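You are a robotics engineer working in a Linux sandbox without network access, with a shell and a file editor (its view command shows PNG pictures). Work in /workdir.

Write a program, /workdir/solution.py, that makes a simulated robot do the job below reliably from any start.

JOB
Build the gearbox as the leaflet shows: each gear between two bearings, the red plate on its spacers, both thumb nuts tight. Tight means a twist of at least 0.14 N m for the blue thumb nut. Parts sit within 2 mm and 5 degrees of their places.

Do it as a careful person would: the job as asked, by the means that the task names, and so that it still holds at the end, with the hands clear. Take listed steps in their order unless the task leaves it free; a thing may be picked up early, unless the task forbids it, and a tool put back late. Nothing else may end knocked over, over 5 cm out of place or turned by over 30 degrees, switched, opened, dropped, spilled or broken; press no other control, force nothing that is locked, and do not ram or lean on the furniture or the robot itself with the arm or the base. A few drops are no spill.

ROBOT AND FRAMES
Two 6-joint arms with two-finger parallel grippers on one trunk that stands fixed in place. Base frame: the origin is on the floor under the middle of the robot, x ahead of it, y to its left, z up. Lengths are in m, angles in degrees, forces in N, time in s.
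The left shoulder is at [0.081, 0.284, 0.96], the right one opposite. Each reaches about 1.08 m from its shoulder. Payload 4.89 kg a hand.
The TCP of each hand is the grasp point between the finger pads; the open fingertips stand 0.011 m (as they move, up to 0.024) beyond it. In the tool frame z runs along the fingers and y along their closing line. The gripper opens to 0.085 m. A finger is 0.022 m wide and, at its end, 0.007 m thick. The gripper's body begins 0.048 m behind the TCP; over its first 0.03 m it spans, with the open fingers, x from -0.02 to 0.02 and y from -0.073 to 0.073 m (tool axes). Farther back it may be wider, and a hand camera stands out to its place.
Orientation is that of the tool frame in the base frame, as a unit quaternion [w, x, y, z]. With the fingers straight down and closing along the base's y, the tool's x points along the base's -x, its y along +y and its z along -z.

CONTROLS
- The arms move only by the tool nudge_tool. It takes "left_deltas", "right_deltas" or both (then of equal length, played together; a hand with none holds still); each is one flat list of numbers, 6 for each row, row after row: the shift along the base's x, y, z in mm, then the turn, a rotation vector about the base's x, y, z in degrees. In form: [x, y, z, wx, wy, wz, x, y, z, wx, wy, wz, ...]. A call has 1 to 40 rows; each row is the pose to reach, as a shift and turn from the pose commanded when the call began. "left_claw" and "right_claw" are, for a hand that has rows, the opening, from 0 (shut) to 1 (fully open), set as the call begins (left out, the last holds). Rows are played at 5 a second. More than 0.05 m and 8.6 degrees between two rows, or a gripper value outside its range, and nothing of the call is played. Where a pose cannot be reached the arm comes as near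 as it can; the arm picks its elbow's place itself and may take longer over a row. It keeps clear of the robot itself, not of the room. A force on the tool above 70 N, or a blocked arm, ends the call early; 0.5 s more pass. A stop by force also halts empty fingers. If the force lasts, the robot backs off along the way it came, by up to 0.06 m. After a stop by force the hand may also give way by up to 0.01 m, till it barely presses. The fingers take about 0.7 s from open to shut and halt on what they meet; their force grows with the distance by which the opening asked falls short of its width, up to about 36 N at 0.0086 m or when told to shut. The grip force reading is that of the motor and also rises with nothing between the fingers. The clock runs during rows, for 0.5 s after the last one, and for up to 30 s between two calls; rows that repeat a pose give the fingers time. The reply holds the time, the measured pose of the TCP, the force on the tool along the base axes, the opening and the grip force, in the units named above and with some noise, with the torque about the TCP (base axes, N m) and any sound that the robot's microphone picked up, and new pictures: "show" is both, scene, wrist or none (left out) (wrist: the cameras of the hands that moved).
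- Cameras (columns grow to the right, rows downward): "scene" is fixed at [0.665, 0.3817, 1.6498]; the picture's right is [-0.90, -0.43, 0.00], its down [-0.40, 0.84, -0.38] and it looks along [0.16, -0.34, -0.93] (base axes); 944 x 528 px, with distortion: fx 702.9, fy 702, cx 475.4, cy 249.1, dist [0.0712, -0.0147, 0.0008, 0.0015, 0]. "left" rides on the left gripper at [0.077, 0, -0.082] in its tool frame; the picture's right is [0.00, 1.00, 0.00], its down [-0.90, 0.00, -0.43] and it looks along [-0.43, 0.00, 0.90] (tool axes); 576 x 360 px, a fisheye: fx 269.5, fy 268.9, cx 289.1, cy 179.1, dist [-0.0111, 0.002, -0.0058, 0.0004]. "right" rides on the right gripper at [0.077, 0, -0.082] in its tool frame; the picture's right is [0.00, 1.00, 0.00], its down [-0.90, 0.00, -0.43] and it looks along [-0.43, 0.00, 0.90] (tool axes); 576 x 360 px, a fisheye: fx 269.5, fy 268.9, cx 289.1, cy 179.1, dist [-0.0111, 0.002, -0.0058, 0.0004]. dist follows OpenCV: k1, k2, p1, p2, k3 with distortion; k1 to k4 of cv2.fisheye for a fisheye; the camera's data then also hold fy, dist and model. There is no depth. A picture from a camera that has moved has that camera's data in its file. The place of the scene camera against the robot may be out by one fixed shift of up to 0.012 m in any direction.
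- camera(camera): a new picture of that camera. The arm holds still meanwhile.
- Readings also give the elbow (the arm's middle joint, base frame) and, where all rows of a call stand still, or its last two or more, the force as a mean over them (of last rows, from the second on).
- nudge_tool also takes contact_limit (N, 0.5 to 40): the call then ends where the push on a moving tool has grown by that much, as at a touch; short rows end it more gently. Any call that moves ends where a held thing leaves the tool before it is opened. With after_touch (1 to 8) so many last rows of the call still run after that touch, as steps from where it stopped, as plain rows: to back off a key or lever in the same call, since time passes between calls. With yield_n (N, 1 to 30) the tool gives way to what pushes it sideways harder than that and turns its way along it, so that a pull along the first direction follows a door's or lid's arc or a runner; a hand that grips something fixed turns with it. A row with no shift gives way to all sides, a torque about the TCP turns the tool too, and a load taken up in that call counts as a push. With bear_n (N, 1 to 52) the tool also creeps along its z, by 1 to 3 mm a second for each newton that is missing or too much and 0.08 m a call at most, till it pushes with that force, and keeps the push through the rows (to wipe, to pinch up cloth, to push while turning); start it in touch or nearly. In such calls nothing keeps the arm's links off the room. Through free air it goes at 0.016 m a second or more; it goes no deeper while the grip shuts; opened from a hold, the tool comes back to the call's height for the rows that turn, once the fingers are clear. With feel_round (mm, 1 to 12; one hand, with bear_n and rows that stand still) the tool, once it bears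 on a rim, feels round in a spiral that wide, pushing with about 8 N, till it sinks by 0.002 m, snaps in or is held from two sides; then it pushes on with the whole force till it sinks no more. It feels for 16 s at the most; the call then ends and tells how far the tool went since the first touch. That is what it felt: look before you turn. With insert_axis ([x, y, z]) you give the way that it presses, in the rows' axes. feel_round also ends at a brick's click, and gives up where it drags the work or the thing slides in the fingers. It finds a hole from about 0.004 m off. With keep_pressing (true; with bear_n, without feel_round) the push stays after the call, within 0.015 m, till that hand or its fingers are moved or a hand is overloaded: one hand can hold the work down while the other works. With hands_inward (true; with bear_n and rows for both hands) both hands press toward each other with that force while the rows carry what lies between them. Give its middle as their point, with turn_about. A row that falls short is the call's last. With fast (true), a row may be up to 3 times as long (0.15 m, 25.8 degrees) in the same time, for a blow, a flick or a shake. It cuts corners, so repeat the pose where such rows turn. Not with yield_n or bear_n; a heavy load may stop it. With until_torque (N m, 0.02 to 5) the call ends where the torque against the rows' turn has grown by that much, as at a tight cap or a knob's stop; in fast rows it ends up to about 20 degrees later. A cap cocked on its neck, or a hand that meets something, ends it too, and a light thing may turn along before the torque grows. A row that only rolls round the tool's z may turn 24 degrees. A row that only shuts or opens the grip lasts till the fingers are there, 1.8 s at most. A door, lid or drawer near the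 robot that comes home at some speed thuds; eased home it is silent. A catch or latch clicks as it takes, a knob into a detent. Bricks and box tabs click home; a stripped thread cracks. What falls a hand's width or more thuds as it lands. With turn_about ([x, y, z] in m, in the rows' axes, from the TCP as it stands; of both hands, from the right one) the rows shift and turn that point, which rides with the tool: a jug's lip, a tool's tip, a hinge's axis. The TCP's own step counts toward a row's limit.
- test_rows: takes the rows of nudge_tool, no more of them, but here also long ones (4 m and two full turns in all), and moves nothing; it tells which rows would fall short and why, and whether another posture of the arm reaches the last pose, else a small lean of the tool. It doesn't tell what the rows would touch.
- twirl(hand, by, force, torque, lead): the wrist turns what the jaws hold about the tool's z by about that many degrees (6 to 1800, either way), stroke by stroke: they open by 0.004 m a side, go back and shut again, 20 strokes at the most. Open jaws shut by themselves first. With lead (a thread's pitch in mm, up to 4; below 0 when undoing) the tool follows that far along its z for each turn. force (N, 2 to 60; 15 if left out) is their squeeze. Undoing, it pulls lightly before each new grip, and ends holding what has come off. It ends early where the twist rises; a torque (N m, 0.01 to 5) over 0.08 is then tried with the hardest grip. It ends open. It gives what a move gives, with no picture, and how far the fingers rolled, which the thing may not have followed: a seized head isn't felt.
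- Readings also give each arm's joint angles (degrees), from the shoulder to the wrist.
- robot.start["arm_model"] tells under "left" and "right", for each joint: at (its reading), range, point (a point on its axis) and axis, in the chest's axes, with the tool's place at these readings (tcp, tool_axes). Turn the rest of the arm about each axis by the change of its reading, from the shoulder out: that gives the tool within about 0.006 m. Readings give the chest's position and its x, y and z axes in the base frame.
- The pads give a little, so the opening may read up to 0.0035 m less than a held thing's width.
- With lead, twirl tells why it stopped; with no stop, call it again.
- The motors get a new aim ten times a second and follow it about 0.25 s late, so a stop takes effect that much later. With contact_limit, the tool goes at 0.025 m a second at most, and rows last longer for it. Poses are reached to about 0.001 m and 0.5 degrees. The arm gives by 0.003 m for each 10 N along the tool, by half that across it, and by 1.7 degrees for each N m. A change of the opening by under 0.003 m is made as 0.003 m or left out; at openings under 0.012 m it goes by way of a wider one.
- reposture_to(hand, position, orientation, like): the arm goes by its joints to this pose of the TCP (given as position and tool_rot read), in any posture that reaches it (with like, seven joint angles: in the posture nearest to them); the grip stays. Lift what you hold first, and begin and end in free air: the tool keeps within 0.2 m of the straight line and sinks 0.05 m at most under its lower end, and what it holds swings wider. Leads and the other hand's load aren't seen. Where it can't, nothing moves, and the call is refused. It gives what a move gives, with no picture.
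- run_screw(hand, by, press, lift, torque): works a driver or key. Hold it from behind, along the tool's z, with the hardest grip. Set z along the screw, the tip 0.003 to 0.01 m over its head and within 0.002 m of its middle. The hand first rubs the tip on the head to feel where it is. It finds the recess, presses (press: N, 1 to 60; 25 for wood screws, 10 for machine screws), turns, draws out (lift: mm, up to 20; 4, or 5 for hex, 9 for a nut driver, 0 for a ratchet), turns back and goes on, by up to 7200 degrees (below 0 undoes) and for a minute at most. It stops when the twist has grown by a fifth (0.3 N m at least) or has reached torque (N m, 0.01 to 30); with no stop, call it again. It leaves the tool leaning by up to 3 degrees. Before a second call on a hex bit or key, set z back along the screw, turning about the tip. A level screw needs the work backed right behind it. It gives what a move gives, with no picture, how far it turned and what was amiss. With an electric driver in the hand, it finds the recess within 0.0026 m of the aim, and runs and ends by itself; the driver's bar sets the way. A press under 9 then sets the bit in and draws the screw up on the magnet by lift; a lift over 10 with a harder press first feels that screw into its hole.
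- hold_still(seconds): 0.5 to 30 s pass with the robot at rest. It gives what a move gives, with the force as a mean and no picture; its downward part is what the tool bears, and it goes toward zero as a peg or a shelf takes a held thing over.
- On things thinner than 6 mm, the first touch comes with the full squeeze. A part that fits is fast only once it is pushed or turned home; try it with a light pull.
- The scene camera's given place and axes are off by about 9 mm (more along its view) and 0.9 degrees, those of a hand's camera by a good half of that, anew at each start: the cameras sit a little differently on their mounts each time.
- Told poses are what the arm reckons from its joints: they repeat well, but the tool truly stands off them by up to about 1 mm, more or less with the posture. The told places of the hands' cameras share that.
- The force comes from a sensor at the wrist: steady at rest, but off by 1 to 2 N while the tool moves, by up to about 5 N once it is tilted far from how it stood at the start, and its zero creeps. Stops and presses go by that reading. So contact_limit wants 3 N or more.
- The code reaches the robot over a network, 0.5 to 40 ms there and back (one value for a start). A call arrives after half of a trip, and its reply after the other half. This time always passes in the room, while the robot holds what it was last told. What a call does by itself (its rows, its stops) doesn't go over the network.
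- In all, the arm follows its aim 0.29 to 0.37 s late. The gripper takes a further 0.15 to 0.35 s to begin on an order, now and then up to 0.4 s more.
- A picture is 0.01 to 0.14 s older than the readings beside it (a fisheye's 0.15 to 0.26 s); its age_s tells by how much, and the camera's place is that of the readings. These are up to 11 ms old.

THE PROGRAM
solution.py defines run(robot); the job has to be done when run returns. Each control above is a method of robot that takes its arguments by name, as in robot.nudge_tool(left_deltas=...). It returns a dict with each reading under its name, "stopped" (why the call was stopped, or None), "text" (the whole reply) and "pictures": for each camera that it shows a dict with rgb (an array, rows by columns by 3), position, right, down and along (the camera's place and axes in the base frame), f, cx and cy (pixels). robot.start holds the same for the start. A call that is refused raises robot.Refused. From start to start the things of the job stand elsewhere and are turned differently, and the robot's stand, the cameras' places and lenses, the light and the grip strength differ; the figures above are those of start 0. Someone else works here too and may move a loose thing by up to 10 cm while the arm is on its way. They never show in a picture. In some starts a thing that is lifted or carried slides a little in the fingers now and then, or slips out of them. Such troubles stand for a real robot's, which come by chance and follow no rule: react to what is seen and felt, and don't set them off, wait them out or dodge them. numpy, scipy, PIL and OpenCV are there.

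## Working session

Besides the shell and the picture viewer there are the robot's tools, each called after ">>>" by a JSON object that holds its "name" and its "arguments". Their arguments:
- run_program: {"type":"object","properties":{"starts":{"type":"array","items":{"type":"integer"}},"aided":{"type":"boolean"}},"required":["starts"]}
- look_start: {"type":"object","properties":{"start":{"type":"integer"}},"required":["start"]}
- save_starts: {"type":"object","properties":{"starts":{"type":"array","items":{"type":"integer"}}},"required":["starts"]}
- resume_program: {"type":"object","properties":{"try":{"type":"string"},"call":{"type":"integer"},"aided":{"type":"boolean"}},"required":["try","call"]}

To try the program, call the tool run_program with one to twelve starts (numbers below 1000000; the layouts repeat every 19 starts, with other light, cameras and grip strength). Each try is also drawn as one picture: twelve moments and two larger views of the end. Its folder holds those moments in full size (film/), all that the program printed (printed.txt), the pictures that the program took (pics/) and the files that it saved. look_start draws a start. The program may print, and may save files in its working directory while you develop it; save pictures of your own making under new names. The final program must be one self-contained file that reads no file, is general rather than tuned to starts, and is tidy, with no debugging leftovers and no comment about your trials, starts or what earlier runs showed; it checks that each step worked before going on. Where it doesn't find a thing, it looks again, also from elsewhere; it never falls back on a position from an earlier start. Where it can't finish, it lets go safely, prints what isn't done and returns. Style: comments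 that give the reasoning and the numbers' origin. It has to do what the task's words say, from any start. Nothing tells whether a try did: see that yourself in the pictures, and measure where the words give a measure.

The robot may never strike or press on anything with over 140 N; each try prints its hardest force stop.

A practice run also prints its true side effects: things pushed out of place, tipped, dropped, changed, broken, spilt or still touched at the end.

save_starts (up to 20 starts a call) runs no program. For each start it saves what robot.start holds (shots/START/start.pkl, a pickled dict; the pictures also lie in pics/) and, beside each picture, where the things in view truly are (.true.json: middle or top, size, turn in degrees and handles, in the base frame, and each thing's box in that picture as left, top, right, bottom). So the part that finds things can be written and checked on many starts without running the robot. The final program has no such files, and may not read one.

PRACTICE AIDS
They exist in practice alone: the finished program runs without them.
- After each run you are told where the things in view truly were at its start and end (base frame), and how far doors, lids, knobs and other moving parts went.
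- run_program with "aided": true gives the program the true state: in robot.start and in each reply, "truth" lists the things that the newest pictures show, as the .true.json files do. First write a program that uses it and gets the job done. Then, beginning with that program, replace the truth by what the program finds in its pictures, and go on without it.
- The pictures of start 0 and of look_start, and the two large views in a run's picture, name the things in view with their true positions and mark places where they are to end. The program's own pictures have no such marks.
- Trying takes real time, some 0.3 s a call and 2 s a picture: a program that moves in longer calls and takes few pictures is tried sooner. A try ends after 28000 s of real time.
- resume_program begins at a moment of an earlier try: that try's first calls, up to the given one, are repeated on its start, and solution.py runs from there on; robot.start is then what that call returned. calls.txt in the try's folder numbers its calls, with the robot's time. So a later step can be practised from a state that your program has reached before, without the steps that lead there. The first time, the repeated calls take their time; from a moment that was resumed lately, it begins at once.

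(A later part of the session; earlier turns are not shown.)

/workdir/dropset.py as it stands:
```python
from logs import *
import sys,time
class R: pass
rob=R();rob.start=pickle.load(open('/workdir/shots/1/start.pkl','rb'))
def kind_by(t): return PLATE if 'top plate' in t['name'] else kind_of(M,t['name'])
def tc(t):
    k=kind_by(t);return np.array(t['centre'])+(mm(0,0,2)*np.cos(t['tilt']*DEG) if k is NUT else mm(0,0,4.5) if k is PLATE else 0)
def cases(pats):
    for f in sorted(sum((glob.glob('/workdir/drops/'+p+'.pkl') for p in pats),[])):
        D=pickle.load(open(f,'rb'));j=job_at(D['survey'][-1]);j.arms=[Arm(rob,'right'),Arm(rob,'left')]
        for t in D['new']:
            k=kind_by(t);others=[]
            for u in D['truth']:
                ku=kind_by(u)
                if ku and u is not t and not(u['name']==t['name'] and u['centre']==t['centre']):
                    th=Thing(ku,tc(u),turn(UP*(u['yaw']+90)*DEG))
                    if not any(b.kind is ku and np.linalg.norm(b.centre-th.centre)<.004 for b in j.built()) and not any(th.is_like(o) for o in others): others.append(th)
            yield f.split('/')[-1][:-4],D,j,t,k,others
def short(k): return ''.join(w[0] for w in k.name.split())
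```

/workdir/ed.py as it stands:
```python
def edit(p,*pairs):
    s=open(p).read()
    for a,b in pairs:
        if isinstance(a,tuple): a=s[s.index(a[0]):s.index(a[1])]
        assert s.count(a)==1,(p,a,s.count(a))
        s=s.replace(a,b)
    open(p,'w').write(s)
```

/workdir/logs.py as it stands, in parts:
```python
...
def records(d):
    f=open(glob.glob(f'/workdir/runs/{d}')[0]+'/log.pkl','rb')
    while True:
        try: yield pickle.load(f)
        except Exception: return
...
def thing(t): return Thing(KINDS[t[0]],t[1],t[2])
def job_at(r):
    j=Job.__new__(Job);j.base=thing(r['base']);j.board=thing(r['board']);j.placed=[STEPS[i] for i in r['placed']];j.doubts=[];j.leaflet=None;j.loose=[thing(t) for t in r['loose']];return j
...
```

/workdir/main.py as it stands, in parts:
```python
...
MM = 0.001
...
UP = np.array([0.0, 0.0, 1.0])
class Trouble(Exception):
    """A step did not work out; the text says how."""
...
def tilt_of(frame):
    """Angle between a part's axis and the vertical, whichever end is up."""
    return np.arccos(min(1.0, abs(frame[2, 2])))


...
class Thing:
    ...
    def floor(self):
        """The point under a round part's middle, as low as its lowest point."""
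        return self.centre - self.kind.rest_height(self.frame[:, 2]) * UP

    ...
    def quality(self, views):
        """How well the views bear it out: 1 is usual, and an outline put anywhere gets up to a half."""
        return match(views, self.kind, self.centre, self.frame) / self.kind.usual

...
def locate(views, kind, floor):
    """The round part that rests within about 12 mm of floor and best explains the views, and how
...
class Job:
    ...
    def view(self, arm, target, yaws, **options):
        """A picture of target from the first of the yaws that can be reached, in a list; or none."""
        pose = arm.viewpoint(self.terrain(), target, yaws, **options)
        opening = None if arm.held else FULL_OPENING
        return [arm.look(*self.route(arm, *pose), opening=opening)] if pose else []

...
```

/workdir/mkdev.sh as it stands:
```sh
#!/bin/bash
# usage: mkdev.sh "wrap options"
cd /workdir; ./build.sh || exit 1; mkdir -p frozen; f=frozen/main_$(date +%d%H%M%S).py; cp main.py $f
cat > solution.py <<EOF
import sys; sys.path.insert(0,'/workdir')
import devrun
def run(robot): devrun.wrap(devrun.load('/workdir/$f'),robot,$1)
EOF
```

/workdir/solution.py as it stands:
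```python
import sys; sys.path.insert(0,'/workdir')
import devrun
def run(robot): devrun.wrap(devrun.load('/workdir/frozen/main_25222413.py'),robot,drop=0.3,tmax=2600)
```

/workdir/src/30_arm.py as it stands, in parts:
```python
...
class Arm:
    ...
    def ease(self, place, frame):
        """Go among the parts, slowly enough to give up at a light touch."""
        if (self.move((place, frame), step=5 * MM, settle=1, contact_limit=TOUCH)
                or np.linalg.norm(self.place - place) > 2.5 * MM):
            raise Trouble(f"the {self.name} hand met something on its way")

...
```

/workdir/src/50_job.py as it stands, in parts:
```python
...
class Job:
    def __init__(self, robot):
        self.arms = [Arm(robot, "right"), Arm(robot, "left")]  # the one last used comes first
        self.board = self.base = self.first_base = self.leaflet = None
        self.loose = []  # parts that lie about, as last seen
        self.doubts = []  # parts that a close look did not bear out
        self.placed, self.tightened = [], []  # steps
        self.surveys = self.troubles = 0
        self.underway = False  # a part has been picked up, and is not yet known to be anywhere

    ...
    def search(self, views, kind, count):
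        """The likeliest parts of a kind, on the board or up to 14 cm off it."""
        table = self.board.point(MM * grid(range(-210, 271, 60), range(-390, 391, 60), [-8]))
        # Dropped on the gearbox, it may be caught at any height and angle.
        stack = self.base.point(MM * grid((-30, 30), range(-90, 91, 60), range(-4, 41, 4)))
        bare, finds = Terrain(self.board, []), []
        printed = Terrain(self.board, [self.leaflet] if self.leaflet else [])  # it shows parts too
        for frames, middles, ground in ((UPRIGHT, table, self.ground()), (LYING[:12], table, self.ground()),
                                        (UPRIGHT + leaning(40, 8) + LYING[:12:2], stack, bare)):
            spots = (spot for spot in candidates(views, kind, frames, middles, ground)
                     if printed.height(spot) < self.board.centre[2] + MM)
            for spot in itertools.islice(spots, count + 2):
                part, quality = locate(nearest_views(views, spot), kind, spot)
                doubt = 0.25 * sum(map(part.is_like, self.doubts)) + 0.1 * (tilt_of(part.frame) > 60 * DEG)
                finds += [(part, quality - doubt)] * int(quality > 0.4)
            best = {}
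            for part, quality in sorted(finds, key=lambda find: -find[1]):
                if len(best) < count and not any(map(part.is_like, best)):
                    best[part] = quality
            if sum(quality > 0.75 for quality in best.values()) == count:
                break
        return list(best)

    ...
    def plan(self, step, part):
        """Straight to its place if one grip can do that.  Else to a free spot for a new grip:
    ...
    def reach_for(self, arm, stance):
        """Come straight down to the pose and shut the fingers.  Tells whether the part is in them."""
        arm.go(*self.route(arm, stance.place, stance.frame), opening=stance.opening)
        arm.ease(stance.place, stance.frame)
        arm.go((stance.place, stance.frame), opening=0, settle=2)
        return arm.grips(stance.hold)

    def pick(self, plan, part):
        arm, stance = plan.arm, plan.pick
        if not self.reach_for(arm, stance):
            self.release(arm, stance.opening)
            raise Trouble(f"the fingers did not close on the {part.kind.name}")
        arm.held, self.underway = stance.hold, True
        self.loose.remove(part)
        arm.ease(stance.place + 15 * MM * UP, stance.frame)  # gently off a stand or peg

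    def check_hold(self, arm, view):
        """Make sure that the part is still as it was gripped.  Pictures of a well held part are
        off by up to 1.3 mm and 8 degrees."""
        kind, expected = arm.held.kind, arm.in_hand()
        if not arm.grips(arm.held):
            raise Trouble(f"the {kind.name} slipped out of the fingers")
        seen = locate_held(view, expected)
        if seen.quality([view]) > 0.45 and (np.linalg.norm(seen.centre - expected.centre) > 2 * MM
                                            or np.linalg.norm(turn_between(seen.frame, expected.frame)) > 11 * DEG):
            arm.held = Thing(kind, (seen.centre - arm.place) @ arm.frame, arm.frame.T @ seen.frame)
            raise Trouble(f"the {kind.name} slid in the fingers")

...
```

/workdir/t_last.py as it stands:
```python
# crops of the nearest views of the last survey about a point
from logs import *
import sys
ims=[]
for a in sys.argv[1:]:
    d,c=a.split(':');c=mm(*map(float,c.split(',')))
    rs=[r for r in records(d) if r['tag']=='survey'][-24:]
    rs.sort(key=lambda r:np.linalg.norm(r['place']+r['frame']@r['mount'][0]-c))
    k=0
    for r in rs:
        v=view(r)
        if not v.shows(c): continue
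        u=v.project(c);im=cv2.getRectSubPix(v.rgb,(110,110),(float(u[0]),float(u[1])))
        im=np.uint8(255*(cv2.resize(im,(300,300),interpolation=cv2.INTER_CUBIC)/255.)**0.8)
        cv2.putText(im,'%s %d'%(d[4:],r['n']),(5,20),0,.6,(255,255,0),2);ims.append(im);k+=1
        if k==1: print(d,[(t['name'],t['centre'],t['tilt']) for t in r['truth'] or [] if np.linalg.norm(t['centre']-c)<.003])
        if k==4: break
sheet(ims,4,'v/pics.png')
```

```bash
cd /workdir && export OMP_NUM_THREADS=1 OPENBLAS_NUM_THREADS=1 && grep -h "PRINT trouble" runs/02[2-6]*/events.txt | sed 's/.*trouble: //' | cut -c1-60 | sed 's/row [0-9]*/row/' | sort | uniq -c | sort -rn; cat > t_insp2.py <<'EOF'
# inspect pairs of logged aided runs that were not plain: quality of true and false candidates
from dropset import *
for d in sorted(sum((glob.glob('/workdir/runs/'+g) for g in sys.argv[1:]),[])):
    d=d.split('/')[-1]
    if not glob.glob(f'/workdir/runs/{d}/log.pkl'): continue
    rs=[r for r in records(d) if r['tag']=='inspect']
    for a,b in zip(rs,rs[1:]):
        if b['n']-a['n']>2 or a['hand']!=b['hand'] or not b['truth']: continue
        k=[s for i,s in enumerate(STEPS) if i not in b['placed']][0].kind
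        if k is PLATE: continue
        L=[thing(t) for t in b['loose'] if t[0]==k.name]
        eye=b['place']+b['frame']@b['mount'][0];ray=b['frame']@np.array([-np.sin(25*DEG),0,np.cos(25*DEG)])
        part=min(L,key=lambda p:np.linalg.norm(np.cross(p.centre-eye,ray)))
        T=[t for t in b['truth'] if kind_by(t) is k];t=min(T,key=lambda t:np.linalg.norm(tc(t)-part.centre),default=None)
        real=t is not None and np.linalg.norm(tc(t)-part.centre)<.014
        if real and t['tilt']<3: continue
        V=[view(a),view(b)];p,q=locate(V,k,part.floor());j=job_at(b)
        print(d,b['n'],short(k),'REAL t%d e%.1f'%(t['tilt'],np.linalg.norm(tc(t)-p.centre)/MM) if real else 'false','q %.2f/%.2f'%(p.quality(V[:1]),p.quality(V[1:])),'%.2f'%q,'tilt %d'%(tilt_of(p.frame)/DEG),np.round((p.centre-j.base.centre)@j.base.frame/MM),flush=True)
EOF
python3 t_insp2.py '026_*' '024_*' | sort -k4,4 -k3,3
```

```text
     51 let go on purpose
     10 no medium gear was found that can be gripped
      8 the right arm was stopped: stopped in row (right hand): th
      8 no large bearing was found that can be gripped
      7 the medium gear is not where it was seen
      7 the fingers did not close on the small bearing
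      6 the right hand met something on its way
      6 no thumb nut was found that can be gripped
      4 the left arm was stopped: stopped in row (left hand): the 
      4 the large bearing is not where it was seen
      4 the fingers did not close on the medium gear
      4 no small gear was found that can be gripped
      3 the right arm was stopped: stopped in row (right hand): t
      3 the left arm was stopped: stopped in row (left hand): the
      2 the small gear is not where it was seen
      2 the small bearing is not where it was seen
      2 the small bearing did not go in
      2 the left hand met something on its way
      2 the fingers did not close on the large bearing
      2 no spacer was found that can be gripped
      1 the thumb nut slid in the fingers
      1 the thumb nut did not screw down
      1 the spacer slid in the fingers
      1 the spacer did not go in
      1 the small gear slid in the fingers
      1 the large gear is not where it was seen
      1 the large bearing can't be gripped as it lies
      1 the fingers did not close on the thumb nut
      1 no small bearing was found that can be gripped
026_start1 287 lb REAL t90 e0.8 q 0.32/0.50 0.49 tilt 89 [  7. -70.  14.]
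026_start7 61 lb REAL t11 e1.5 q 0.92/0.96 0.98 tilt 0 [-14. -59.   7.]
024_start22 99 lg REAL t26 e1.6 q 0.96/0.71 0.86 tilt 25 [  42. -192.    8.]
024_start26 99 lg REAL t26 e0.5 q 1.06/0.62 0.86 tilt 24 [  44. -148.    8.]
026_start1 183 lg REAL t154 e0.3 q 0.98/0.96 0.99 tilt 26 [ 91. -44.   8.]
026_start3 167 lg REAL t26 e0.7 q 0.91/0.64 0.80 tilt 25 [  41. -192.    8.]
026_start4 206 lg REAL t154 e1.2 q 0.96/1.01 1.01 tilt 26 [  79. -104.    9.]
026_start1 128 mg REAL t146 e0.6 q 1.17/0.91 1.06 tilt 32 [63. 20.  6.]
026_start4 154 mg REAL t49 e1.8 q 1.01/0.71 0.92 tilt 48 [34. 96.  9.]
026_start7 239 mg REAL t146 e1.0 q 1.02/1.04 1.04 tilt 35 [70. 18.  8.]
026_start7 312 mg REAL t34 e1.3 q 1.08/1.38 1.25 tilt 33 [100.  27.   8.]
024_start23 194 s REAL t90 e0.7 q 1.02/0.93 1.03 tilt 89 [-136. -295.  -10.]
024_start26 171 s REAL t90 e1.0 q 0.91/0.86 0.94 tilt 89 [-200.   89.  -10.]
026_start8 325 s REAL t90 e0.9 q 1.03/0.94 1.04 tilt 89 [-70. -86.  -1.]
024_start28 72 sb REAL t15 e0.7 q 0.99/1.01 1.05 tilt 15 [-21.  40.   7.]
024_start6 175 sb REAL t41 e0.8 q 0.86/0.93 0.94 tilt 41 [-30.  87.   2.]
026_start10 101 sb REAL t33 e1.3 q 0.95/1.00 1.02 tilt 33 [-18.  93.   2.]
026_start6 86 sb REAL t32 e0.8 q 1.02/1.02 1.07 tilt 31 [-35.  85.   1.]
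024_start19 139 sg REAL t46 e1.8 q 0.91/0.81 0.90 tilt 45 [100. 148.   5.]
024_start23 110 sg REAL t46 e1.0 q 0.92/1.03 1.01 tilt 47 [ 65. 207.   6.]
026_start10 167 sg REAL t90 e0.5 q 0.76/0.84 0.83 tilt 90 [-13. 160.   6.]
026_start10 195 sg REAL t46 e0.6 q 0.90/0.85 0.91 tilt 47 [-22. 141.   5.]
026_start10 223 sg REAL t90 e0.8 q 0.79/0.74 0.79 tilt 90 [-83.  12.   5.]
026_start4 166 sg REAL t46 e1.2 q 0.97/0.83 0.92 tilt 46 [ 65. 207.   5.]
026_start6 139 sg REAL t4 e0.4 q 0.98/0.97 1.02 tilt 0 [ 48. 225.  11.]
026_start8 196 sg REAL t90 e0.9 q 0.80/0.85 0.86 tilt 90 [ 16. 179.   6.]
026_start9 103 sg REAL t46 e1.8 q 0.95/0.91 0.97 tilt 47 [ 11. 175.   6.]
026_start9 131 sg REAL t90 e0.7 q 0.79/0.80 0.82 tilt 90 [ 24. 127.   5.]
026_start1 343 lb false q 0.43/0.18 0.40 tilt 90 [-174.  247.    1.]
026_start4 264 lb false q 0.48/0.45 0.54 tilt 77 [-137. -295.   -9.]
026_start4 302 lb false q 0.15/0.35 0.20 tilt 64 [-194.  -63.    1.]
026_start4 322 lb false q 0.57/0.45 0.60 tilt 72 [-137. -296.  -10.]
024_start20 138 mg false q 0.73/0.79 0.77 tilt 74 [-173.  243.   -7.]
026_start4 112 mg false q 0.47/0.23 0.32 tilt 89 [-137.  274.    8.]
026_start4 133 mg false q 0.70/0.87 0.80 tilt 73 [-174.  201.   -6.]
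026_start5 125 mg false q 0.73/0.86 0.81 tilt 72 [-175.  241.   -7.]
026_start5 189 mg false q 0.70/0.83 0.78 tilt 73 [-175.  241.   -7.]
026_start5 217 mg false q 0.74/0.88 0.82 tilt 72 [-174.  200.   -8.]
026_start5 255 mg false q 0.72/0.84 0.79 tilt 73 [-175.  241.   -9.]
026_start7 178 mg false q 0.42/0.32 0.38 tilt 74 [-237. -289.    0.]
026_start7 198 mg false q 0.57/0.34 0.42 tilt 90 [-175.  235.    5.]
026_start7 218 mg false q 0.54/0.88 0.73 tilt 74 [-174.  201.   -9.]
026_start7 284 mg false q 0.68/0.94 0.83 tilt 72 [-174.  186.   -7.]
026_start9 259 sb false q 0.33/0.36 0.36 tilt 54 [-173.  252.   -5.]
026_start9 337 sb false q 0.43/0.52 0.50 tilt 17 [-174.  240.  -13.]
026_start9 85 sg false q 0.12/0.17 0.15 tilt 60 [ 36. 214.  16.]
```

```bash
cd /workdir && export OMP_NUM_THREADS=1 OPENBLAS_NUM_THREADS=1 && python3 - <<'EOF'
from ed import edit
edit('src/50_job.py',
('''                finds += [(part, quality - doubt)] * int(quality > 0.4)
''','''                if quality > 0.4:
                    finds.append((part, quality - doubt))
'''),
(('    def pick(self, plan, part):','    def check_hold('),'''    def pick(self, plan, part):
        """Grip a part and ease it off its stand or peg.  What does not come freely is let go again."""
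        arm, stance = plan.arm, plan.pick
        self.doubts.append(part)
        if not self.reach_for(arm, stance):
            raise Trouble(f"the fingers did not close on the {part.kind.name}")
        self.underway = True
        arm.ease(stance.place + 15 * MM * UP, stance.frame)
        arm.held = stance.hold
        self.doubts.remove(part)
        self.loose.remove(part)

'''),
('# parts that a close look did not bear out','# finds that a close look or a grip did not bear out'))
EOF
./mkdev.sh "drop=0.3,tmax=3200"
```

```text
(no output)
```

>>> {"name": "run_program", "arguments": {"starts": [1,2,3,4,5,6,7,8,9,10,11,12], "aided": true}}

```text
start 1: the program ran to its end; ended at 1531 s after 461 calls; force stops 0; side effects: none; picture: runs/027_start1/film.png
truly, at the start (base frame, m): small sealed bearing middle [0.778, 0.236, 0.752], turned -44.0 degrees; small sealed bearing middle [0.79, 0.16, 0.752], turned -90.0 degrees; small gear middle [0.875, 0.225, 0.767], turned -90.0 degrees; small sealed bearing middle [0.718, 0.243, 0.752], turned -177.0 degrees; small sealed bearing middle [0.715, 0.16, 0.752], turned -90.0 degrees; medium gear middle [0.875, 0.155, 0.767], turned -90.0 degrees; large sealed bearing middle [0.79, -0.155, 0.752], turned -90.0 degrees; large sealed bearing middle [0.79, -0.225, 0.752], turned -90.0 degrees; large gear middle [0.875, -0.17, 0.767], turned -90.0 degrees; gearbox top plate middle [0.705, 0.0, 0.76], turned -90.0 degrees; spacer sleeve middle [0.708, -0.12, 0.762], turned -55.0 degrees; spacer sleeve middle [0.645, -0.245, 0.762], turned -128.0 degrees; blue thumb nut middle [0.908, 0.04, 0.755], turned -90.0 degrees; blue thumb nut middle [0.903, -0.029, 0.755], turned -57.0 degrees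; gearbox kit board middle [0.79, 0.0, 0.751], turned -90.0 degrees; gearbox base plate middle [0.825, 0.0, 0.777], turned -90.0 degrees
truly, at the end (base frame, m): small sealed bearing middle [0.825, 0.046, 0.786], turned -168.0 degrees; small gear middle [0.825, 0.046, 0.773], turned -10.0 degrees; small sealed bearing middle [0.824, 0.013, 0.786], turned 93.0 degrees; medium gear middle [0.824, 0.013, 0.773], turned -121.0 degrees; large sealed bearing middle [0.824, -0.033, 0.786], turned 0.0 degrees; large gear middle [0.824, -0.033, 0.773], turned 49.0 degrees; gearbox top plate middle [0.824, 0.0, 0.789], turned -90.0 degrees; blue thumb nut middle [0.823, -0.076, 0.8], turned 166.0 degrees; blue thumb nut middle [0.825, 0.076, 0.8], turned -28.0 degrees
[79] trouble: let go on purpose
[119] trouble: let go on purpose
[147] trouble: let go on purpose
[174] trouble: let go on purpose
[202] trouble: let go on purpose
[256] trouble: let go on purpose
[359] trouble: let go on purpose
[461] the gearbox is built
real 2528 s, sim 1531 s

start 2: the program ran to its end; ended at 1208 s after 351 calls; force stops 0; side effects: none; picture: runs/027_start2/film.png
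truly, at the start (base frame, m): small sealed bearing middle [0.82, 0.259, 0.752], turned 2.0 degrees; small sealed bearing middle [0.84, 0.21, 0.752], turned -90.0 degrees; small gear middle [0.925, 0.275, 0.767], turned -90.0 degrees; small sealed bearing middle [0.781, 0.27, 0.752], turned 22.0 degrees; small sealed bearing middle [0.765, 0.21, 0.752], turned -90.0 degrees; medium gear middle [0.931, 0.192, 0.764], turned 156.0 degrees; large sealed bearing middle [0.832, -0.122, 0.752], turned -157.0 degrees; large sealed bearing middle [0.84, -0.175, 0.752], turned -90.0 degrees; large gear middle [0.925, -0.12, 0.767], turned -90.0 degrees; gearbox top plate middle [0.755, 0.05, 0.76], turned -90.0 degrees; spacer sleeve middle [1.002, -0.014, 0.754], turned -11.0 degrees; spacer sleeve middle [0.883, -0.182, 0.762], turned 43.0 degrees; blue thumb nut middle [0.958, 0.09, 0.755], turned -90.0 degrees; blue thumb nut middle [0.958, 0.01, 0.755], turned -90.0 degrees
truly, at the end (base frame, m): small sealed bearing middle [0.861, 0.116, 0.76], turned -79.0 degrees; small sealed bearing middle [0.84, 0.21, 0.752], turned -90.0 degrees; small gear middle [0.925, 0.275, 0.767], turned -90.0 degrees; small sealed bearing middle [0.878, 0.058, 0.76], turned -89.0 degrees; small sealed bearing middle [0.765, 0.21, 0.752], turned -90.0 degrees; medium gear middle [0.931, 0.192, 0.764], turned 156.0 degrees; large sealed bearing middle [0.876, 0.012, 0.76], turned -90.0 degrees; large sealed bearing middle [0.84, -0.175, 0.752], turned -90.0 degrees; large gear middle [0.925, -0.12, 0.767], turned -90.0 degrees; gearbox top plate middle [0.755, 0.05, 0.76], turned -90.0 degrees; spacer sleeve middle [1.002, -0.014, 0.754], turned -11.0 degrees; spacer sleeve middle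 [0.883, -0.182, 0.762], turned 43.0 degrees; blue thumb nut middle [0.958, 0.09, 0.755], turned -90.0 degrees; blue thumb nut middle [0.958, 0.01, 0.755], turned -90.0 degrees
[55] trouble: let go on purpose
[83] trouble: let go on purpose
[108] trouble: the left arm was stopped: stopped in row 3 (left hand): the held thing left the tool; the commanded pose is now the measured one
[132] trouble: the fingers did not close on the small bearing
[156] trouble: the fingers did not close on the small bearing
[180] trouble: the fingers did not close on the small bearing
[204] trouble: the fingers did not close on the small bearing
[229] trouble: the fingers did not close on the small bearing
[250] trouble: the small bearing is not where it was seen
[274] trouble: the fingers did not close on the small bearing
[299] trouble: the left arm was stopped: stopped in row 3 (left hand): the held thing left the tool; the commanded pose is now the measured one
[324] trouble: the fingers did not close on the small bearing
[348] trouble: the fingers did not close on the small bearing
[348] giving up: it failed too often
[351] not done: place small bearing, place medium gear, place small gear, place large gear, place large bearing, place small bearing, place small bearing, place spacer, place spacer, place red plate, place thumb nut, place thumb nut, tighten thumb nut, tighten thumb nut
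real 2237 s, sim 1208 s

start 3: the program ran to its end; ended at 1555 s after 459 calls; force stops 0; side effects: none; picture: runs/027_start3/film.png
truly, at the start (base frame, m): small sealed bearing middle [0.79, 0.225, 0.752], turned -90.0 degrees; small sealed bearing middle [0.783, 0.141, 0.752], turned 100.0 degrees; small gear middle [0.875, 0.225, 0.767], turned -90.0 degrees; small sealed bearing middle [0.715, 0.225, 0.752], turned -90.0 degrees; small sealed bearing middle [0.715, 0.16, 0.752], turned -90.0 degrees; medium gear middle [0.894, 0.135, 0.764], turned -26.0 degrees; large sealed bearing middle [0.79, -0.155, 0.752], turned -90.0 degrees; large sealed bearing middle [0.79, -0.225, 0.752], turned -90.0 degrees; large gear middle [0.867, -0.192, 0.764], turned 148.0 degrees; gearbox top plate middle [0.705, 0.0, 0.76], turned -90.0 degrees; spacer sleeve middle [0.669, -0.208, 0.762], turned 42.0 degrees; spacer sleeve middle [0.742, -0.142, 0.762], turned -144.0 degrees; blue thumb nut middle [0.908, 0.04, 0.755], turned -90.0 degrees; blue thumb nut middle [0.908, -0.04, 0.755], turned -90.0 degrees; gearbox kit board middle [0.79, 0.0, 0.751], turned -90.0 degrees; gearbox base plate middle [0.825, 0.0, 0.777], turned -90.0 degrees
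truly, at the end (base frame, m): small sealed bearing middle [0.823, 0.012, 0.786], turned 178.0 degrees; small sealed bearing middle [0.825, 0.045, 0.786], turned -50.0 degrees; small gear middle [0.825, 0.046, 0.773], turned 178.0 degrees; medium gear middle [0.823, 0.013, 0.773], turned -98.0 degrees; large sealed bearing middle [0.822, -0.034, 0.786], turned -1.0 degrees; large gear middle [0.822, -0.033, 0.773], turned 97.0 degrees; gearbox top plate middle [0.823, -0.001, 0.789], turned -92.0 degrees; spacer sleeve middle [0.826, 0.075, 0.77], turned -90.0 degrees; spacer sleeve middle [0.82, -0.076, 0.77], turned -67.0 degrees; blue thumb nut middle [0.825, 0.075, 0.8], turned 174.0 degrees; blue thumb nut middle [0.821, -0.077, 0.8], turned 174.0 degrees
[65] trouble: let go on purpose
[131] trouble: let go on purpose
[159] trouble: let go on purpose
[199] trouble: let go on purpose
[254] trouble: let go on purpose
[314] trouble: let go on purpose
[459] the gearbox is built
real 2688 s, sim 1555 s

start 4: the program ran to its end; ended at 1511 s after 427 calls; force stops 0; side effects: none; picture: runs/027_start4/film.png
truly, at the start (base frame, m): small sealed bearing middle [0.79, 0.225, 0.752], turned -90.0 degrees; small sealed bearing middle [0.784, 0.153, 0.752], turned -128.0 degrees; small gear middle [0.89, 0.207, 0.761], turned -39.0 degrees; small sealed bearing middle [0.715, 0.225, 0.752], turned -90.0 degrees; small sealed bearing middle [0.715, 0.16, 0.752], turned -90.0 degrees; medium gear middle [0.875, 0.155, 0.767], turned -90.0 degrees; large sealed bearing middle [0.79, -0.155, 0.752], turned -90.0 degrees; large sealed bearing middle [0.791, -0.212, 0.752], turned -168.0 degrees; large gear middle [0.875, -0.17, 0.767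], turned -90.0 degrees; gearbox top plate middle [0.705, 0.0, 0.76], turned -90.0 degrees; spacer sleeve middle [0.688, -0.295, 0.746], turned 178.0 degrees; spacer sleeve middle [0.722, -0.118, 0.762], turned 117.0 degrees; blue thumb nut middle [0.908, 0.04, 0.755], turned -90.0 degrees; blue thumb nut middle [0.908, -0.04, 0.755], turned -90.0 degrees; gearbox kit board middle [0.79, 0.0, 0.751], turned -90.0 degrees; gearbox base plate middle [0.825, 0.0, 0.777], turned -90.0 degrees
truly, at the end (base frame, m): small sealed bearing middle [0.826, 0.014, 0.786], turned 179.0 degrees; small gear middle [0.827, 0.046, 0.773], turned -79.0 degrees; small sealed bearing middle [0.828, 0.047, 0.786], turned -170.0 degrees; medium gear middle [0.826, 0.014, 0.773], turned -123.0 degrees; large sealed bearing middle [0.826, -0.032, 0.786], turned -88.0 degrees; large gear middle [0.825, -0.032, 0.773], turned -11.0 degrees; gearbox top plate middle [0.826, 0.001, 0.789], turned -91.0 degrees; blue thumb nut middle [0.825, -0.075, 0.8], turned -176.0 degrees; blue thumb nut middle [0.827, 0.077, 0.8], turned -137.0 degrees
[78] trouble: the left arm was stopped: stopped in row 13 (left hand): the held thing left the tool; the commanded pose is now the measured one
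[106] trouble: let go on purpose
[133] trouble: the fingers did not close on the medium gear
[322] trouble: let go on purpose
[427] the gearbox is built
real 3012 s, sim 1511 s

start 5: the program ran to its end; ended at 1884 s after 533 calls; force stops 0; side effects: none; picture: runs/027_start5/film.png
truly, at the start (base frame, m): small sealed bearing middle [0.79, 0.175, 0.752], turned -90.0 degrees; small sealed bearing middle [0.804, 0.091, 0.752], turned 148.0 degrees; small gear middle [0.875, 0.175, 0.767], turned -90.0 degrees; small sealed bearing middle [0.715, 0.175, 0.752], turned -90.0 degrees; small sealed bearing middle [0.715, 0.11, 0.752], turned -90.0 degrees; medium gear middle [0.875, 0.105, 0.767], turned -90.0 degrees; large sealed bearing middle [0.79, -0.205, 0.752], turned -90.0 degrees; large sealed bearing middle [0.79, -0.275, 0.752], turned -90.0 degrees; large gear middle [0.875, -0.22, 0.767], turned -90.0 degrees; gearbox top plate middle [0.705, -0.05, 0.76], turned -90.0 degrees; spacer sleeve middle [0.692, -0.301, 0.762], turned 28.0 degrees; spacer sleeve middle [0.88, -0.281, 0.762], turned 78.0 degrees; blue thumb nut middle [0.908, -0.01, 0.755], turned -90.0 degrees; blue thumb nut middle [0.908, -0.09, 0.755], turned -90.0 degrees; gearbox kit board middle [0.79, -0.05, 0.751], turned -90.0 degrees; gearbox base plate middle [0.825, -0.05, 0.777], turned -90.0 degrees
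truly, at the end (base frame, m): small sealed bearing middle [0.825, -0.036, 0.786], turned -149.0 degrees; small sealed bearing middle [0.826, -0.004, 0.786], turned 67.0 degrees; small gear middle [0.826, -0.004, 0.773], turned -172.0 degrees; small sealed bearing middle [0.826, -0.004, 0.76], turned -170.0 degrees; medium gear middle [0.825, -0.036, 0.773], turned -172.0 degrees; large sealed bearing middle [0.823, -0.082, 0.786], turned 44.0 degrees; large gear middle [0.823, -0.082, 0.773], turned -4.0 degrees; gearbox top plate middle [0.824, -0.049, 0.789], turned -92.0 degrees; blue thumb nut middle [0.827, 0.026, 0.8], turned -73.0 degrees; blue thumb nut middle [0.821, -0.126, 0.8], turned -51.0 degrees
[53] trouble: let go on purpose
[121] trouble: let go on purpose
[149] trouble: let go on purpose
[177] trouble: let go on purpose
[196] trouble: no large bearing was found that can be gripped
[214] trouble: no large bearing was found that can be gripped
[235] trouble: the large bearing is not where it was seen
[287] trouble: let go on purpose
[359] trouble: let go on purpose
[388] trouble: the right hand met something on its way
[533] the gearbox is built
real 3409 s, sim 1884 s

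start 6: the program ran to its end; ended at 1547 s after 480 calls; force stops 0; side effects: none; picture: runs/027_start6/film.png
truly, at the start (base frame, m): small sealed bearing middle [0.79, 0.125, 0.752], turned -90.0 degrees; small sealed bearing middle [0.79, 0.06, 0.752], turned -90.0 degrees; small gear middle [0.875, 0.125, 0.767], turned -90.0 degrees; small sealed bearing middle [0.704, 0.12, 0.752], turned -91.0 degrees; small sealed bearing middle [0.715, 0.06, 0.752], turned -90.0 degrees; medium gear middle [0.875, 0.055, 0.767], turned -90.0 degrees; large sealed bearing middle [0.799, -0.269, 0.752], turned -22.0 degrees; large sealed bearing middle [0.79, -0.325, 0.752], turned -90.0 degrees; large gear middle [0.875, -0.27, 0.767], turned -90.0 degrees; gearbox top plate middle [0.705, -0.1, 0.76], turned -90.0 degrees; spacer sleeve middle [0.777, -0.216, 0.762], turned 44.0 degrees; spacer sleeve middle [0.932, -0.302, 0.762], turned 120.0 degrees; blue thumb nut middle [0.908, -0.043, 0.755], turned -120.0 degrees; blue thumb nut middle [0.908, -0.14, 0.755], turned -90.0 degrees; gearbox kit board middle [0.79, -0.1, 0.751], turned -90.0 degrees; gearbox base plate middle [0.825, -0.1, 0.777], turned -90.0 degrees
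truly, at the end (base frame, m): small sealed bearing middle [0.825, -0.054, 0.786], turned -36.0 degrees; small sealed bearing middle [0.824, -0.087, 0.786], turned -20.0 degrees; small gear middle [0.825, -0.054, 0.773], turned 124.0 degrees; small sealed bearing middle [0.825, -0.054, 0.76], turned -30.0 degrees; medium gear middle [0.824, -0.087, 0.773], turned -20.0 degrees; large sealed bearing middle [0.824, -0.132, 0.786], turned 12.0 degrees; large gear middle [0.824, -0.133, 0.773], turned -110.0 degrees; gearbox top plate middle [0.824, -0.099, 0.789], turned -90.0 degrees; spacer sleeve middle [0.825, -0.024, 0.77], turned 121.0 degrees; spacer sleeve middle [0.823, -0.175, 0.77], turned -152.0 degrees; blue thumb nut middle [0.825, -0.024, 0.8], turned -41.0 degrees; blue thumb nut middle [0.824, -0.176, 0.8], turned -18.0 degrees
[90] trouble: let go on purpose
[132] trouble: let go on purpose
[198] trouble: let go on purpose
[296] trouble: the red plate did not go in
[339] trouble: the fingers did not close on the thumb nut
[377] trouble: let go on purpose
[480] the gearbox is built
real 2363 s, sim 1547 s

start 7: the program ran to its end; ended at 1918 s after 540 calls; force stops 0; side effects: none; picture: runs/027_start7/film.png
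truly, at the start (base frame, m): small sealed bearing middle [0.79, 0.225, 0.752], turned -90.0 degrees; small sealed bearing middle [0.777, 0.143, 0.752], turned 63.0 degrees; small gear middle [0.875, 0.225, 0.767], turned -90.0 degrees; small sealed bearing middle [0.727, 0.225, 0.752], turned 108.0 degrees; small sealed bearing middle [0.715, 0.16, 0.752], turned -90.0 degrees; medium gear middle [0.875, 0.155, 0.767], turned -90.0 degrees; large sealed bearing middle [0.79, -0.155, 0.752], turned -90.0 degrees; large sealed bearing middle [0.79, -0.225, 0.752], turned -90.0 degrees; large gear middle [0.866, -0.149, 0.764], turned -145.0 degrees; gearbox top plate middle [0.705, 0.0, 0.76], turned -90.0 degrees; spacer sleeve middle [0.625, 0.089, 0.746], turned 98.0 degrees; spacer sleeve middle [0.953, -0.035, 0.754], turned 86.0 degrees; blue thumb nut middle [0.908, 0.04, 0.755], turned -90.0 degrees; blue thumb nut middle [0.908, -0.04, 0.755], turned -90.0 degrees
truly, at the end (base frame, m): small sealed bearing middle [0.824, 0.014, 0.786], turned 179.0 degrees; small gear middle [0.824, 0.046, 0.773], turned 180.0 degrees; small sealed bearing middle [0.825, 0.046, 0.786], turned -122.0 degrees; medium gear middle [0.824, 0.014, 0.773], turned 137.0 degrees; large sealed bearing middle [0.824, -0.032, 0.786], turned 1.0 degrees; large gear middle [0.824, -0.032, 0.773], turned -170.0 degrees; gearbox top plate middle [0.824, 0.001, 0.789], turned -91.0 degrees; spacer sleeve middle [0.825, 0.077, 0.77], turned 101.0 degrees; blue thumb nut middle [0.824, -0.076, 0.8], turned 150.0 degrees; blue thumb nut middle [0.825, 0.076, 0.8], turned -53.0 degrees
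[49] trouble: the fingers did not close on the small bearing
[98] trouble: let go on purpose
[178] trouble: let go on purpose
[233] trouble: let go on purpose
[257] trouble: the spacer can't be gripped as it lies
[280] trouble: the spacer can't be gripped as it lies
[303] trouble: the spacer is not where it was seen
[348] trouble: no spacer was found that can be gripped
[365] trouble: the spacer can't be gripped as it lies
[380] trouble: no spacer was found that can be gripped
[436] trouble: let go on purpose
[540] the gearbox is built
real 3331 s, sim 1918 s

start 8: the program ran to its end; ended at 2953 s after 1019 calls; force stops 0; side effects: none; picture: runs/027_start8/film.png
truly, at the start (base frame, m): small sealed bearing middle [0.787, 0.256, 0.752], turned -152.0 degrees; small sealed bearing middle [0.792, 0.197, 0.752], turned 83.0 degrees; small gear middle [0.875, 0.275, 0.767], turned -90.0 degrees; small sealed bearing middle [0.715, 0.275, 0.752], turned -90.0 degrees; small sealed bearing middle [0.715, 0.21, 0.752], turned -90.0 degrees; medium gear middle [0.875, 0.205, 0.767], turned -90.0 degrees; large sealed bearing middle [0.79, -0.105, 0.752], turned -90.0 degrees; large sealed bearing middle [0.79, -0.175, 0.752], turned -90.0 degrees; large gear middle [0.875, -0.12, 0.767], turned -90.0 degrees; gearbox top plate middle [0.705, 0.05, 0.76], turned -90.0 degrees; spacer sleeve middle [0.719, -0.207, 0.762], turned 50.0 degrees; spacer sleeve middle [0.644, -0.241, 0.754], turned -141.0 degrees; blue thumb nut middle [0.89, 0.074, 0.755], turned 5.0 degrees; blue thumb nut middle [0.908, 0.01, 0.755], turned -90.0 degrees; gearbox kit board middle [0.79, 0.05, 0.751], turned -90.0 degrees; gearbox base plate middle [0.825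, 0.05, 0.777], turned -90.0 degrees
truly, at the end (base frame, m): small sealed bearing middle [0.826, 0.095, 0.786], turned 60.0 degrees; small gear middle [0.826, 0.095, 0.773], turned 65.0 degrees; small sealed bearing middle [0.826, 0.063, 0.786], turned -154.0 degrees; medium gear middle [0.826, 0.063, 0.773], turned 135.0 degrees; large sealed bearing middle [0.827, 0.017, 0.786], turned 41.0 degrees; large gear middle [0.827, 0.017, 0.773], turned -7.0 degrees; gearbox top plate middle [0.826, 0.05, 0.789], turned -89.0 degrees; spacer sleeve middle [0.828, -0.027, 0.77], turned 170.0 degrees; blue thumb nut middle [0.828, -0.026, 0.8], turned 130.0 degrees; blue thumb nut middle [0.886, 0.001, 0.759], turned -69.0 degrees
[39] trouble: the fingers did not close on the large bearing
[62] trouble: let go on purpose
[89] trouble: let go on purpose
[116] trouble: let go on purpose
[144] trouble: let go on purpose
[198] trouble: let go on purpose
[225] trouble: let go on purpose
[251] trouble: the left arm was stopped: stopped in row 4 (left hand): the held thing left the tool; the commanded pose is now the measured one
[291] trouble: let go on purpose
[319] trouble: let go on purpose
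[361] trouble: let go on purpose
[383] trouble: the large gear is not where it was seen
[403] trouble: the large gear is not where it was seen
[441] trouble: the right arm was stopped: stopped in row 4 (right hand): the held thing left the tool; the commanded pose is now the measured one
[467] trouble: the right hand met something on its way
[493] trouble: the right arm was stopped: stopped in row 9 (right hand): the held thing left the tool; the commanded pose is now the measured one
[534] trouble: let go on purpose
[562] trouble: let go on purpose
[621] trouble: let go on purpose
[669] trouble: the left arm was stopped: stopped in row 4 (left hand): the held thing left the tool; the commanded pose is now the measured one
[709] trouble: the thumb nut slid in the fingers
[743] trouble: let go on purpose
[785] trouble: let go on purpose
[814] trouble: the left hand met something on its way
[843] trouble: let go on purpose
[873] trouble: let go on purpose
[897] trouble: the thumb nut is not where it was seen
[920] trouble: the thumb nut is not where it was seen
[944] trouble: the thumb nut is not where it was seen
[968] trouble: the thumb nut is not where it was seen
[992] trouble: the thumb nut is not where it was seen
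[1016] trouble: the thumb nut is not where it was seen
[1016] giving up: it failed too often
[1019] not done: place thumb nut, place thumb nut, tighten thumb nut, tighten thumb nut
real 4456 s, sim 2953 s

start 9: the program ran to its end; ended at 1826 s after 642 calls; force stops 0; side effects: none; picture: runs/027_start9/film.png
truly, at the start (base frame, m): small sealed bearing middle [0.79, 0.175, 0.752], turned -90.0 degrees; small sealed bearing middle [0.78, 0.1, 0.752], turned 5.0 degrees; small gear middle [0.861, 0.173, 0.764], turned 71.0 degrees; small sealed bearing middle [0.715, 0.175, 0.752], turned -90.0 degrees; small sealed bearing middle [0.724, 0.094, 0.752], turned 56.0 degrees; medium gear middle [0.875, 0.105, 0.767], turned -90.0 degrees; large sealed bearing middle [0.79, -0.205, 0.752], turned -90.0 degrees; large sealed bearing middle [0.79, -0.275, 0.752], turned -90.0 degrees; large gear middle [0.857, -0.208, 0.764], turned -36.0 degrees; gearbox top plate middle [0.705, -0.05, 0.76], turned -90.0 degrees; spacer sleeve middle [0.893, -0.046, 0.762], turned 129.0 degrees; spacer sleeve middle [0.629, -0.204, 0.754], turned -125.0 degrees; blue thumb nut middle [0.908, -0.01, 0.755], turned -90.0 degrees; blue thumb nut middle [0.908, -0.09, 0.755], turned -90.0 degrees; gearbox kit board middle [0.79, -0.05, 0.751], turned -90.0 degrees; gearbox base plate middle [0.825, -0.05, 0.777], turned -90.0 degrees
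truly, at the end (base frame, m): small sealed bearing middle [0.825, -0.004, 0.786], turned 34.0 degrees; small sealed bearing middle [0.825, -0.004, 0.76], turned 63.0 degrees; small gear middle [0.825, -0.004, 0.773], turned -19.0 degrees; small sealed bearing middle [0.825, -0.036, 0.786], turned -30.0 degrees; medium gear middle [0.825, -0.036, 0.773], turned -170.0 degrees; large sealed bearing middle [0.824, -0.082, 0.786], turned -19.0 degrees; large gear middle [0.824, -0.082, 0.773], turned 147.0 degrees; gearbox top plate middle [0.758, -0.049, 0.752], turned -89.0 degrees; spacer sleeve middle [0.825, 0.027, 0.77], turned -172.0 degrees; spacer sleeve middle [0.825, -0.126, 0.77], turned -43.0 degrees; blue thumb nut middle [0.908, -0.01, 0.755], turned -90.0 degrees; blue thumb nut middle [0.908, -0.09, 0.755], turned -90.0 degrees
[106] trouble: let go on purpose
[128] trouble: the large gear is not where it was seen
[148] trouble: the large gear is not where it was seen
[191] trouble: let go on purpose
[219] trouble: let go on purpose
[273] trouble: let go on purpose
[300] trouble: let go on purpose
[324] trouble: the left arm was stopped: stopped in row 3 (left hand): the held thing left the tool; the commanded pose is now the measured one
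[350] trouble: let go on purpose
[372] trouble: the small bearing is not where it was seen
[451] trouble: let go on purpose
[469] trouble: no red plate was found that can be gripped
[486] trouble: no red plate was found that can be gripped
[503] trouble: no red plate was found that can be gripped
[520] trouble: no red plate was found that can be gripped
[537] trouble: no red plate was found that can be gripped
[554] trouble: no red plate was found that can be gripped
[571] trouble: no red plate was found that can be gripped
[588] trouble: no red plate was found that can be gripped
[605] trouble: no red plate was found that can be gripped
[622] trouble: no red plate was found that can be gripped
[639] trouble: no red plate was found that can be gripped
[639] giving up: it failed too often
[642] not done: place red plate, place thumb nut, place thumb nut, tighten thumb nut, tighten thumb nut
real 3299 s, sim 1826 s

start 10: the program ran to its end; ended at 1495 s after 433 calls; force stops 0; side effects: none; picture: runs/027_start10/film.png
truly, at the start (base frame, m): small sealed bearing middle [0.79, 0.225, 0.752], turned -90.0 degrees; small sealed bearing middle [0.796, 0.147, 0.752], turned -118.0 degrees; small gear middle [0.875, 0.225, 0.767], turned -90.0 degrees; small sealed bearing middle [0.713, 0.207, 0.752], turned -23.0 degrees; small sealed bearing middle [0.715, 0.16, 0.752], turned -90.0 degrees; medium gear middle [0.877, 0.172, 0.764], turned -77.0 degrees; large sealed bearing middle [0.79, -0.155, 0.752], turned -90.0 degrees; large sealed bearing middle [0.79, -0.225, 0.752], turned -90.0 degrees; large gear middle [0.875, -0.17, 0.767], turned -90.0 degrees; gearbox top plate middle [0.705, 0.0, 0.76], turned -90.0 degrees; spacer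 sleeve middle [0.905, 0.118, 0.762], turned -32.0 degrees; spacer sleeve middle [0.65, -0.054, 0.762], turned 34.0 degrees; blue thumb nut middle [0.894, 0.026, 0.755], turned -72.0 degrees; blue thumb nut middle [0.911, -0.025, 0.755], turned 139.0 degrees
truly, at the end (base frame, m): small sealed bearing middle [0.825, 0.014, 0.786], turned -180.0 degrees; small sealed bearing middle [0.826, 0.047, 0.786], turned -165.0 degrees; small gear middle [0.826, 0.047, 0.773], turned 179.0 degrees; medium gear middle [0.825, 0.014, 0.773], turned -88.0 degrees; large sealed bearing middle [0.824, -0.032, 0.786], turned 4.0 degrees; large gear middle [0.825, -0.032, 0.773], turned -12.0 degrees; gearbox top plate middle [0.825, 0.0, 0.789], turned -91.0 degrees; spacer sleeve middle [0.826, 0.077, 0.77], turned -129.0 degrees; blue thumb nut middle [0.824, -0.075, 0.8], turned -163.0 degrees; blue thumb nut middle [0.826, 0.077, 0.8], turned 41.0 degrees
[40] trouble: the right arm was stopped: stopped in row 5 (right hand): the held thing left the tool; the commanded pose is now the measured one
[93] trouble: let go on purpose
[118] trouble: the fingers did not close on the small bearing
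[145] trouble: let go on purpose
[211] trouble: let go on purpose
[299] trouble: let go on purpose
[433] the gearbox is built
real 2960 s, sim 1495 s

start 11: the program ran to its end; ended at 1848 s after 576 calls; force stops 0; side effects: none; picture: runs/027_start11/film.png
truly, at the start (base frame, m): small sealed bearing middle [0.84, 0.275, 0.752], turned -90.0 degrees; small sealed bearing middle [0.84, 0.21, 0.752], turned -90.0 degrees; small gear middle [0.916, 0.257, 0.764], turned 171.0 degrees; small sealed bearing middle [0.765, 0.275, 0.752], turned -90.0 degrees; small sealed bearing middle [0.765, 0.21, 0.752], turned -90.0 degrees; medium gear middle [0.925, 0.205, 0.767], turned -90.0 degrees; large sealed bearing middle [0.84, -0.105, 0.752], turned -90.0 degrees; large sealed bearing middle [0.84, -0.175, 0.752], turned -90.0 degrees; large gear middle [0.925, -0.12, 0.767], turned -90.0 degrees; gearbox top plate middle [0.755, 0.05, 0.76], turned -90.0 degrees; spacer sleeve middle [0.756, -0.074, 0.762], turned -150.0 degrees; spacer sleeve middle [0.702, -0.244, 0.754], turned -48.0 degrees; blue thumb nut middle [0.941, 0.104, 0.755], turned 106.0 degrees; blue thumb nut middle [0.958, 0.01, 0.755], turned -90.0 degrees; gearbox kit board middle [0.84, 0.05, 0.751], turned -90.0 degrees
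truly, at the end (base frame, m): small sealed bearing middle [0.874, 0.064, 0.786], turned 139.0 degrees; small gear middle [0.875, 0.097, 0.773], turned -138.0 degrees; small sealed bearing middle [0.875, 0.097, 0.786], turned 86.0 degrees; medium gear middle [0.874, 0.064, 0.773], turned -151.0 degrees; large sealed bearing middle [0.874, 0.018, 0.786], turned -83.0 degrees; large gear middle [0.873, 0.018, 0.773], turned -21.0 degrees; gearbox top plate middle [0.874, 0.05, 0.789], turned -91.0 degrees; spacer sleeve middle [0.875, 0.127, 0.77], turned -115.0 degrees; blue thumb nut middle [0.872, -0.025, 0.8], turned 3.0 degrees; blue thumb nut middle [0.875, 0.127, 0.8], turned -129.0 degrees
[56] trouble: let go on purpose
[84] trouble: let go on purpose
[112] trouble: let go on purpose
[137] trouble: the left arm was stopped: stopped in row 3 (left hand): the held thing left the tool; the commanded pose is now the measured one
[161] trouble: the fingers did not close on the small bearing
[213] trouble: let go on purpose
[268] trouble: let go on purpose
[324] trouble: let go on purpose
[427] trouble: let go on purpose
[470] trouble: let go on purpose
[576] the gearbox is built
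real 3057 s, sim 1848 s

start 12: the program ran to its end; ended at 1774 s after 499 calls; force stops 0; side effects: none; picture: runs/027_start12/film.png
truly, at the start (base frame, m): small sealed bearing middle [0.796, 0.216, 0.752], turned -36.0 degrees; small sealed bearing middle [0.79, 0.16, 0.752], turned -90.0 degrees; small gear middle [0.89, 0.208, 0.764], turned 99.0 degrees; small sealed bearing middle [0.714, 0.208, 0.752], turned 8.0 degrees; small sealed bearing middle [0.696, 0.164, 0.752], turned -70.0 degrees; medium gear middle [0.875, 0.155, 0.767], turned -90.0 degrees; large sealed bearing middle [0.79, -0.155, 0.752], turned -90.0 degrees; large sealed bearing middle [0.79, -0.225, 0.752], turned -90.0 degrees; large gear middle [0.875, -0.17, 0.767], turned -90.0 degrees; gearbox top plate middle [0.705, 0.0, 0.76], turned -90.0 degrees; spacer sleeve middle [0.953, -0.056, 0.754], turned 30.0 degrees; spacer sleeve middle [0.717, -0.293, 0.754], turned 131.0 degrees; blue thumb nut middle [0.927, 0.045, 0.755], turned 17.0 degrees; blue thumb nut middle [0.909, -0.053, 0.755], turned -3.0 degrees; gearbox kit board middle [0.79, 0.0, 0.751], turned -90.0 degrees; gearbox base plate middle [0.825, 0.0, 0.777], turned -90.0 degrees
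truly, at the end (base frame, m): small sealed bearing middle [0.825, 0.014, 0.786], turned -116.0 degrees; small sealed bearing middle [0.825, 0.046, 0.786], turned 31.0 degrees; small gear middle [0.825, 0.046, 0.773], turned 49.0 degrees; medium gear middle [0.825, 0.014, 0.773], turned 161.0 degrees; large sealed bearing middle [0.825, -0.032, 0.786], turned 0.0 degrees; large gear middle [0.825, -0.032, 0.773], turned 11.0 degrees; gearbox top plate middle [0.825, 0.001, 0.789], turned -90.0 degrees; spacer sleeve middle [0.825, 0.077, 0.77], turned 58.0 degrees; spacer sleeve middle [0.825, -0.076, 0.77], turned -134.0 degrees; blue thumb nut middle [0.825, 0.076, 0.8], turned 51.0 degrees; blue thumb nut middle [0.824, -0.076, 0.8], turned 22.0 degrees
[41] trouble: let go on purpose
[65] trouble: the fingers did not close on the small bearing
[130] trouble: let go on purpose
[157] trouble: let go on purpose
[184] trouble: let go on purpose
[211] trouble: let go on purpose
[282] trouble: let go on purpose
[310] trouble: let go on purpose
[499] the gearbox is built
real 3078 s, sim 1774 s
```

```bash
cd /workdir && export OMP_NUM_THREADS=1 OPENBLAS_NUM_THREADS=1; awk '$1>=80 && $1<=210' runs/027_start2/events.txt | cut -c1-200 | grep -v "survey"; python3 t_last.py 027_start2:861,116,760 027_start8:886,1,759 027_start9:758,-49,752
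```

```text
81 259 pick left grip 43 lean 0 cost 1.0 True gap 0.0221
82 262 LETGO small bearing [862. 133. 826.]
83 264 PRINT trouble: let go on purpose
87 271  base [0.02 0.08] [874.52  50.68] yaw -0.36 
89 276 home small bearing 45.75 4 False err [ 16.8 -28.6   0.2] tilt 180
105 336 inspect left small bearing [856.9 125.4 760.2] tilt 0.0 moved [-0.5  0.2  0.1] err [-1.1  0.4  0.2] tilt 180
108 343   call left ['stopped in row 3 (left hand): the held thing left the tool; the commanded pose is now the measured one'] [0.8573 0.1254 0.7881] 
108 343 PRINT trouble: the left arm was stopped: stopped in row 3 (left hand): the held thing left the tool; the commanded pose is now the measured one
111 348  base [-0.12 -0.24] [874.4   50.44] yaw -0.26 
113 353 home small bearing 45.75 4 False err [-0.4 33.2  0.2] tilt 0
129 422 inspect left small bearing [857.8 125.2 760.2] tilt 0.0 moved [-0.6 -0.4 -0.1] err [-0.2  0.2  0.2] tilt 180
132 428 PRINT trouble: the fingers did not close on the small bearing
135 433  base [ 0.11 -0.83] [874.51  49.62] yaw 0.07 
137 438 home small bearing 45.75 4 False err [ 16.5 -22.6   0.2] tilt 180
153 508 inspect left small bearing [857.9 118.2 760.2] tilt 0.0 moved [ 0.2 -0.4  0.2] err [-0.1  0.2  0.2] tilt 180
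156 514 PRINT trouble: the fingers did not close on the small bearing
159 519  base [ 0.92 -0.77] [875.43  48.85] yaw -0.92 
161 524 home small bearing 45.75 4 False err [ 17.2 -18.4   0.2] tilt 180
177 590 inspect left small bearing [858.5 113.6 760.2] tilt 0.0 moved [-0.4 -0.3 -0.6] err [-0.5  0.6  0.2] tilt 180
180 597 PRINT trouble: the fingers did not close on the small bearing
183 602  base [0.62 0.14] [876.05  48.98] yaw -0.95 
185 607 home small bearing 45.75 4 False err [ 16.8 -18.3   0.2] tilt 180
201 675 inspect left small bearing [859.2 113.4 760.2] tilt 0.0 moved [-0.6 -0.2  0.5] err [-0.8  0.4  0.2] tilt 180
204 681 PRINT trouble: the fingers did not close on the small bearing
207 687  base [-0.2 -0.2] [875.85  48.78] yaw -1.26 
209 692 home small bearing 45.75 4 False err [ 18.9 -23.5   0.2] tilt 180
027_start2 []
027_start8 [('blue thumb nut', [0.886, 0.001, 0.759], 90)]
027_start9 [('gearbox top plate', [0.758, -0.049, 0.752], 0)]
```

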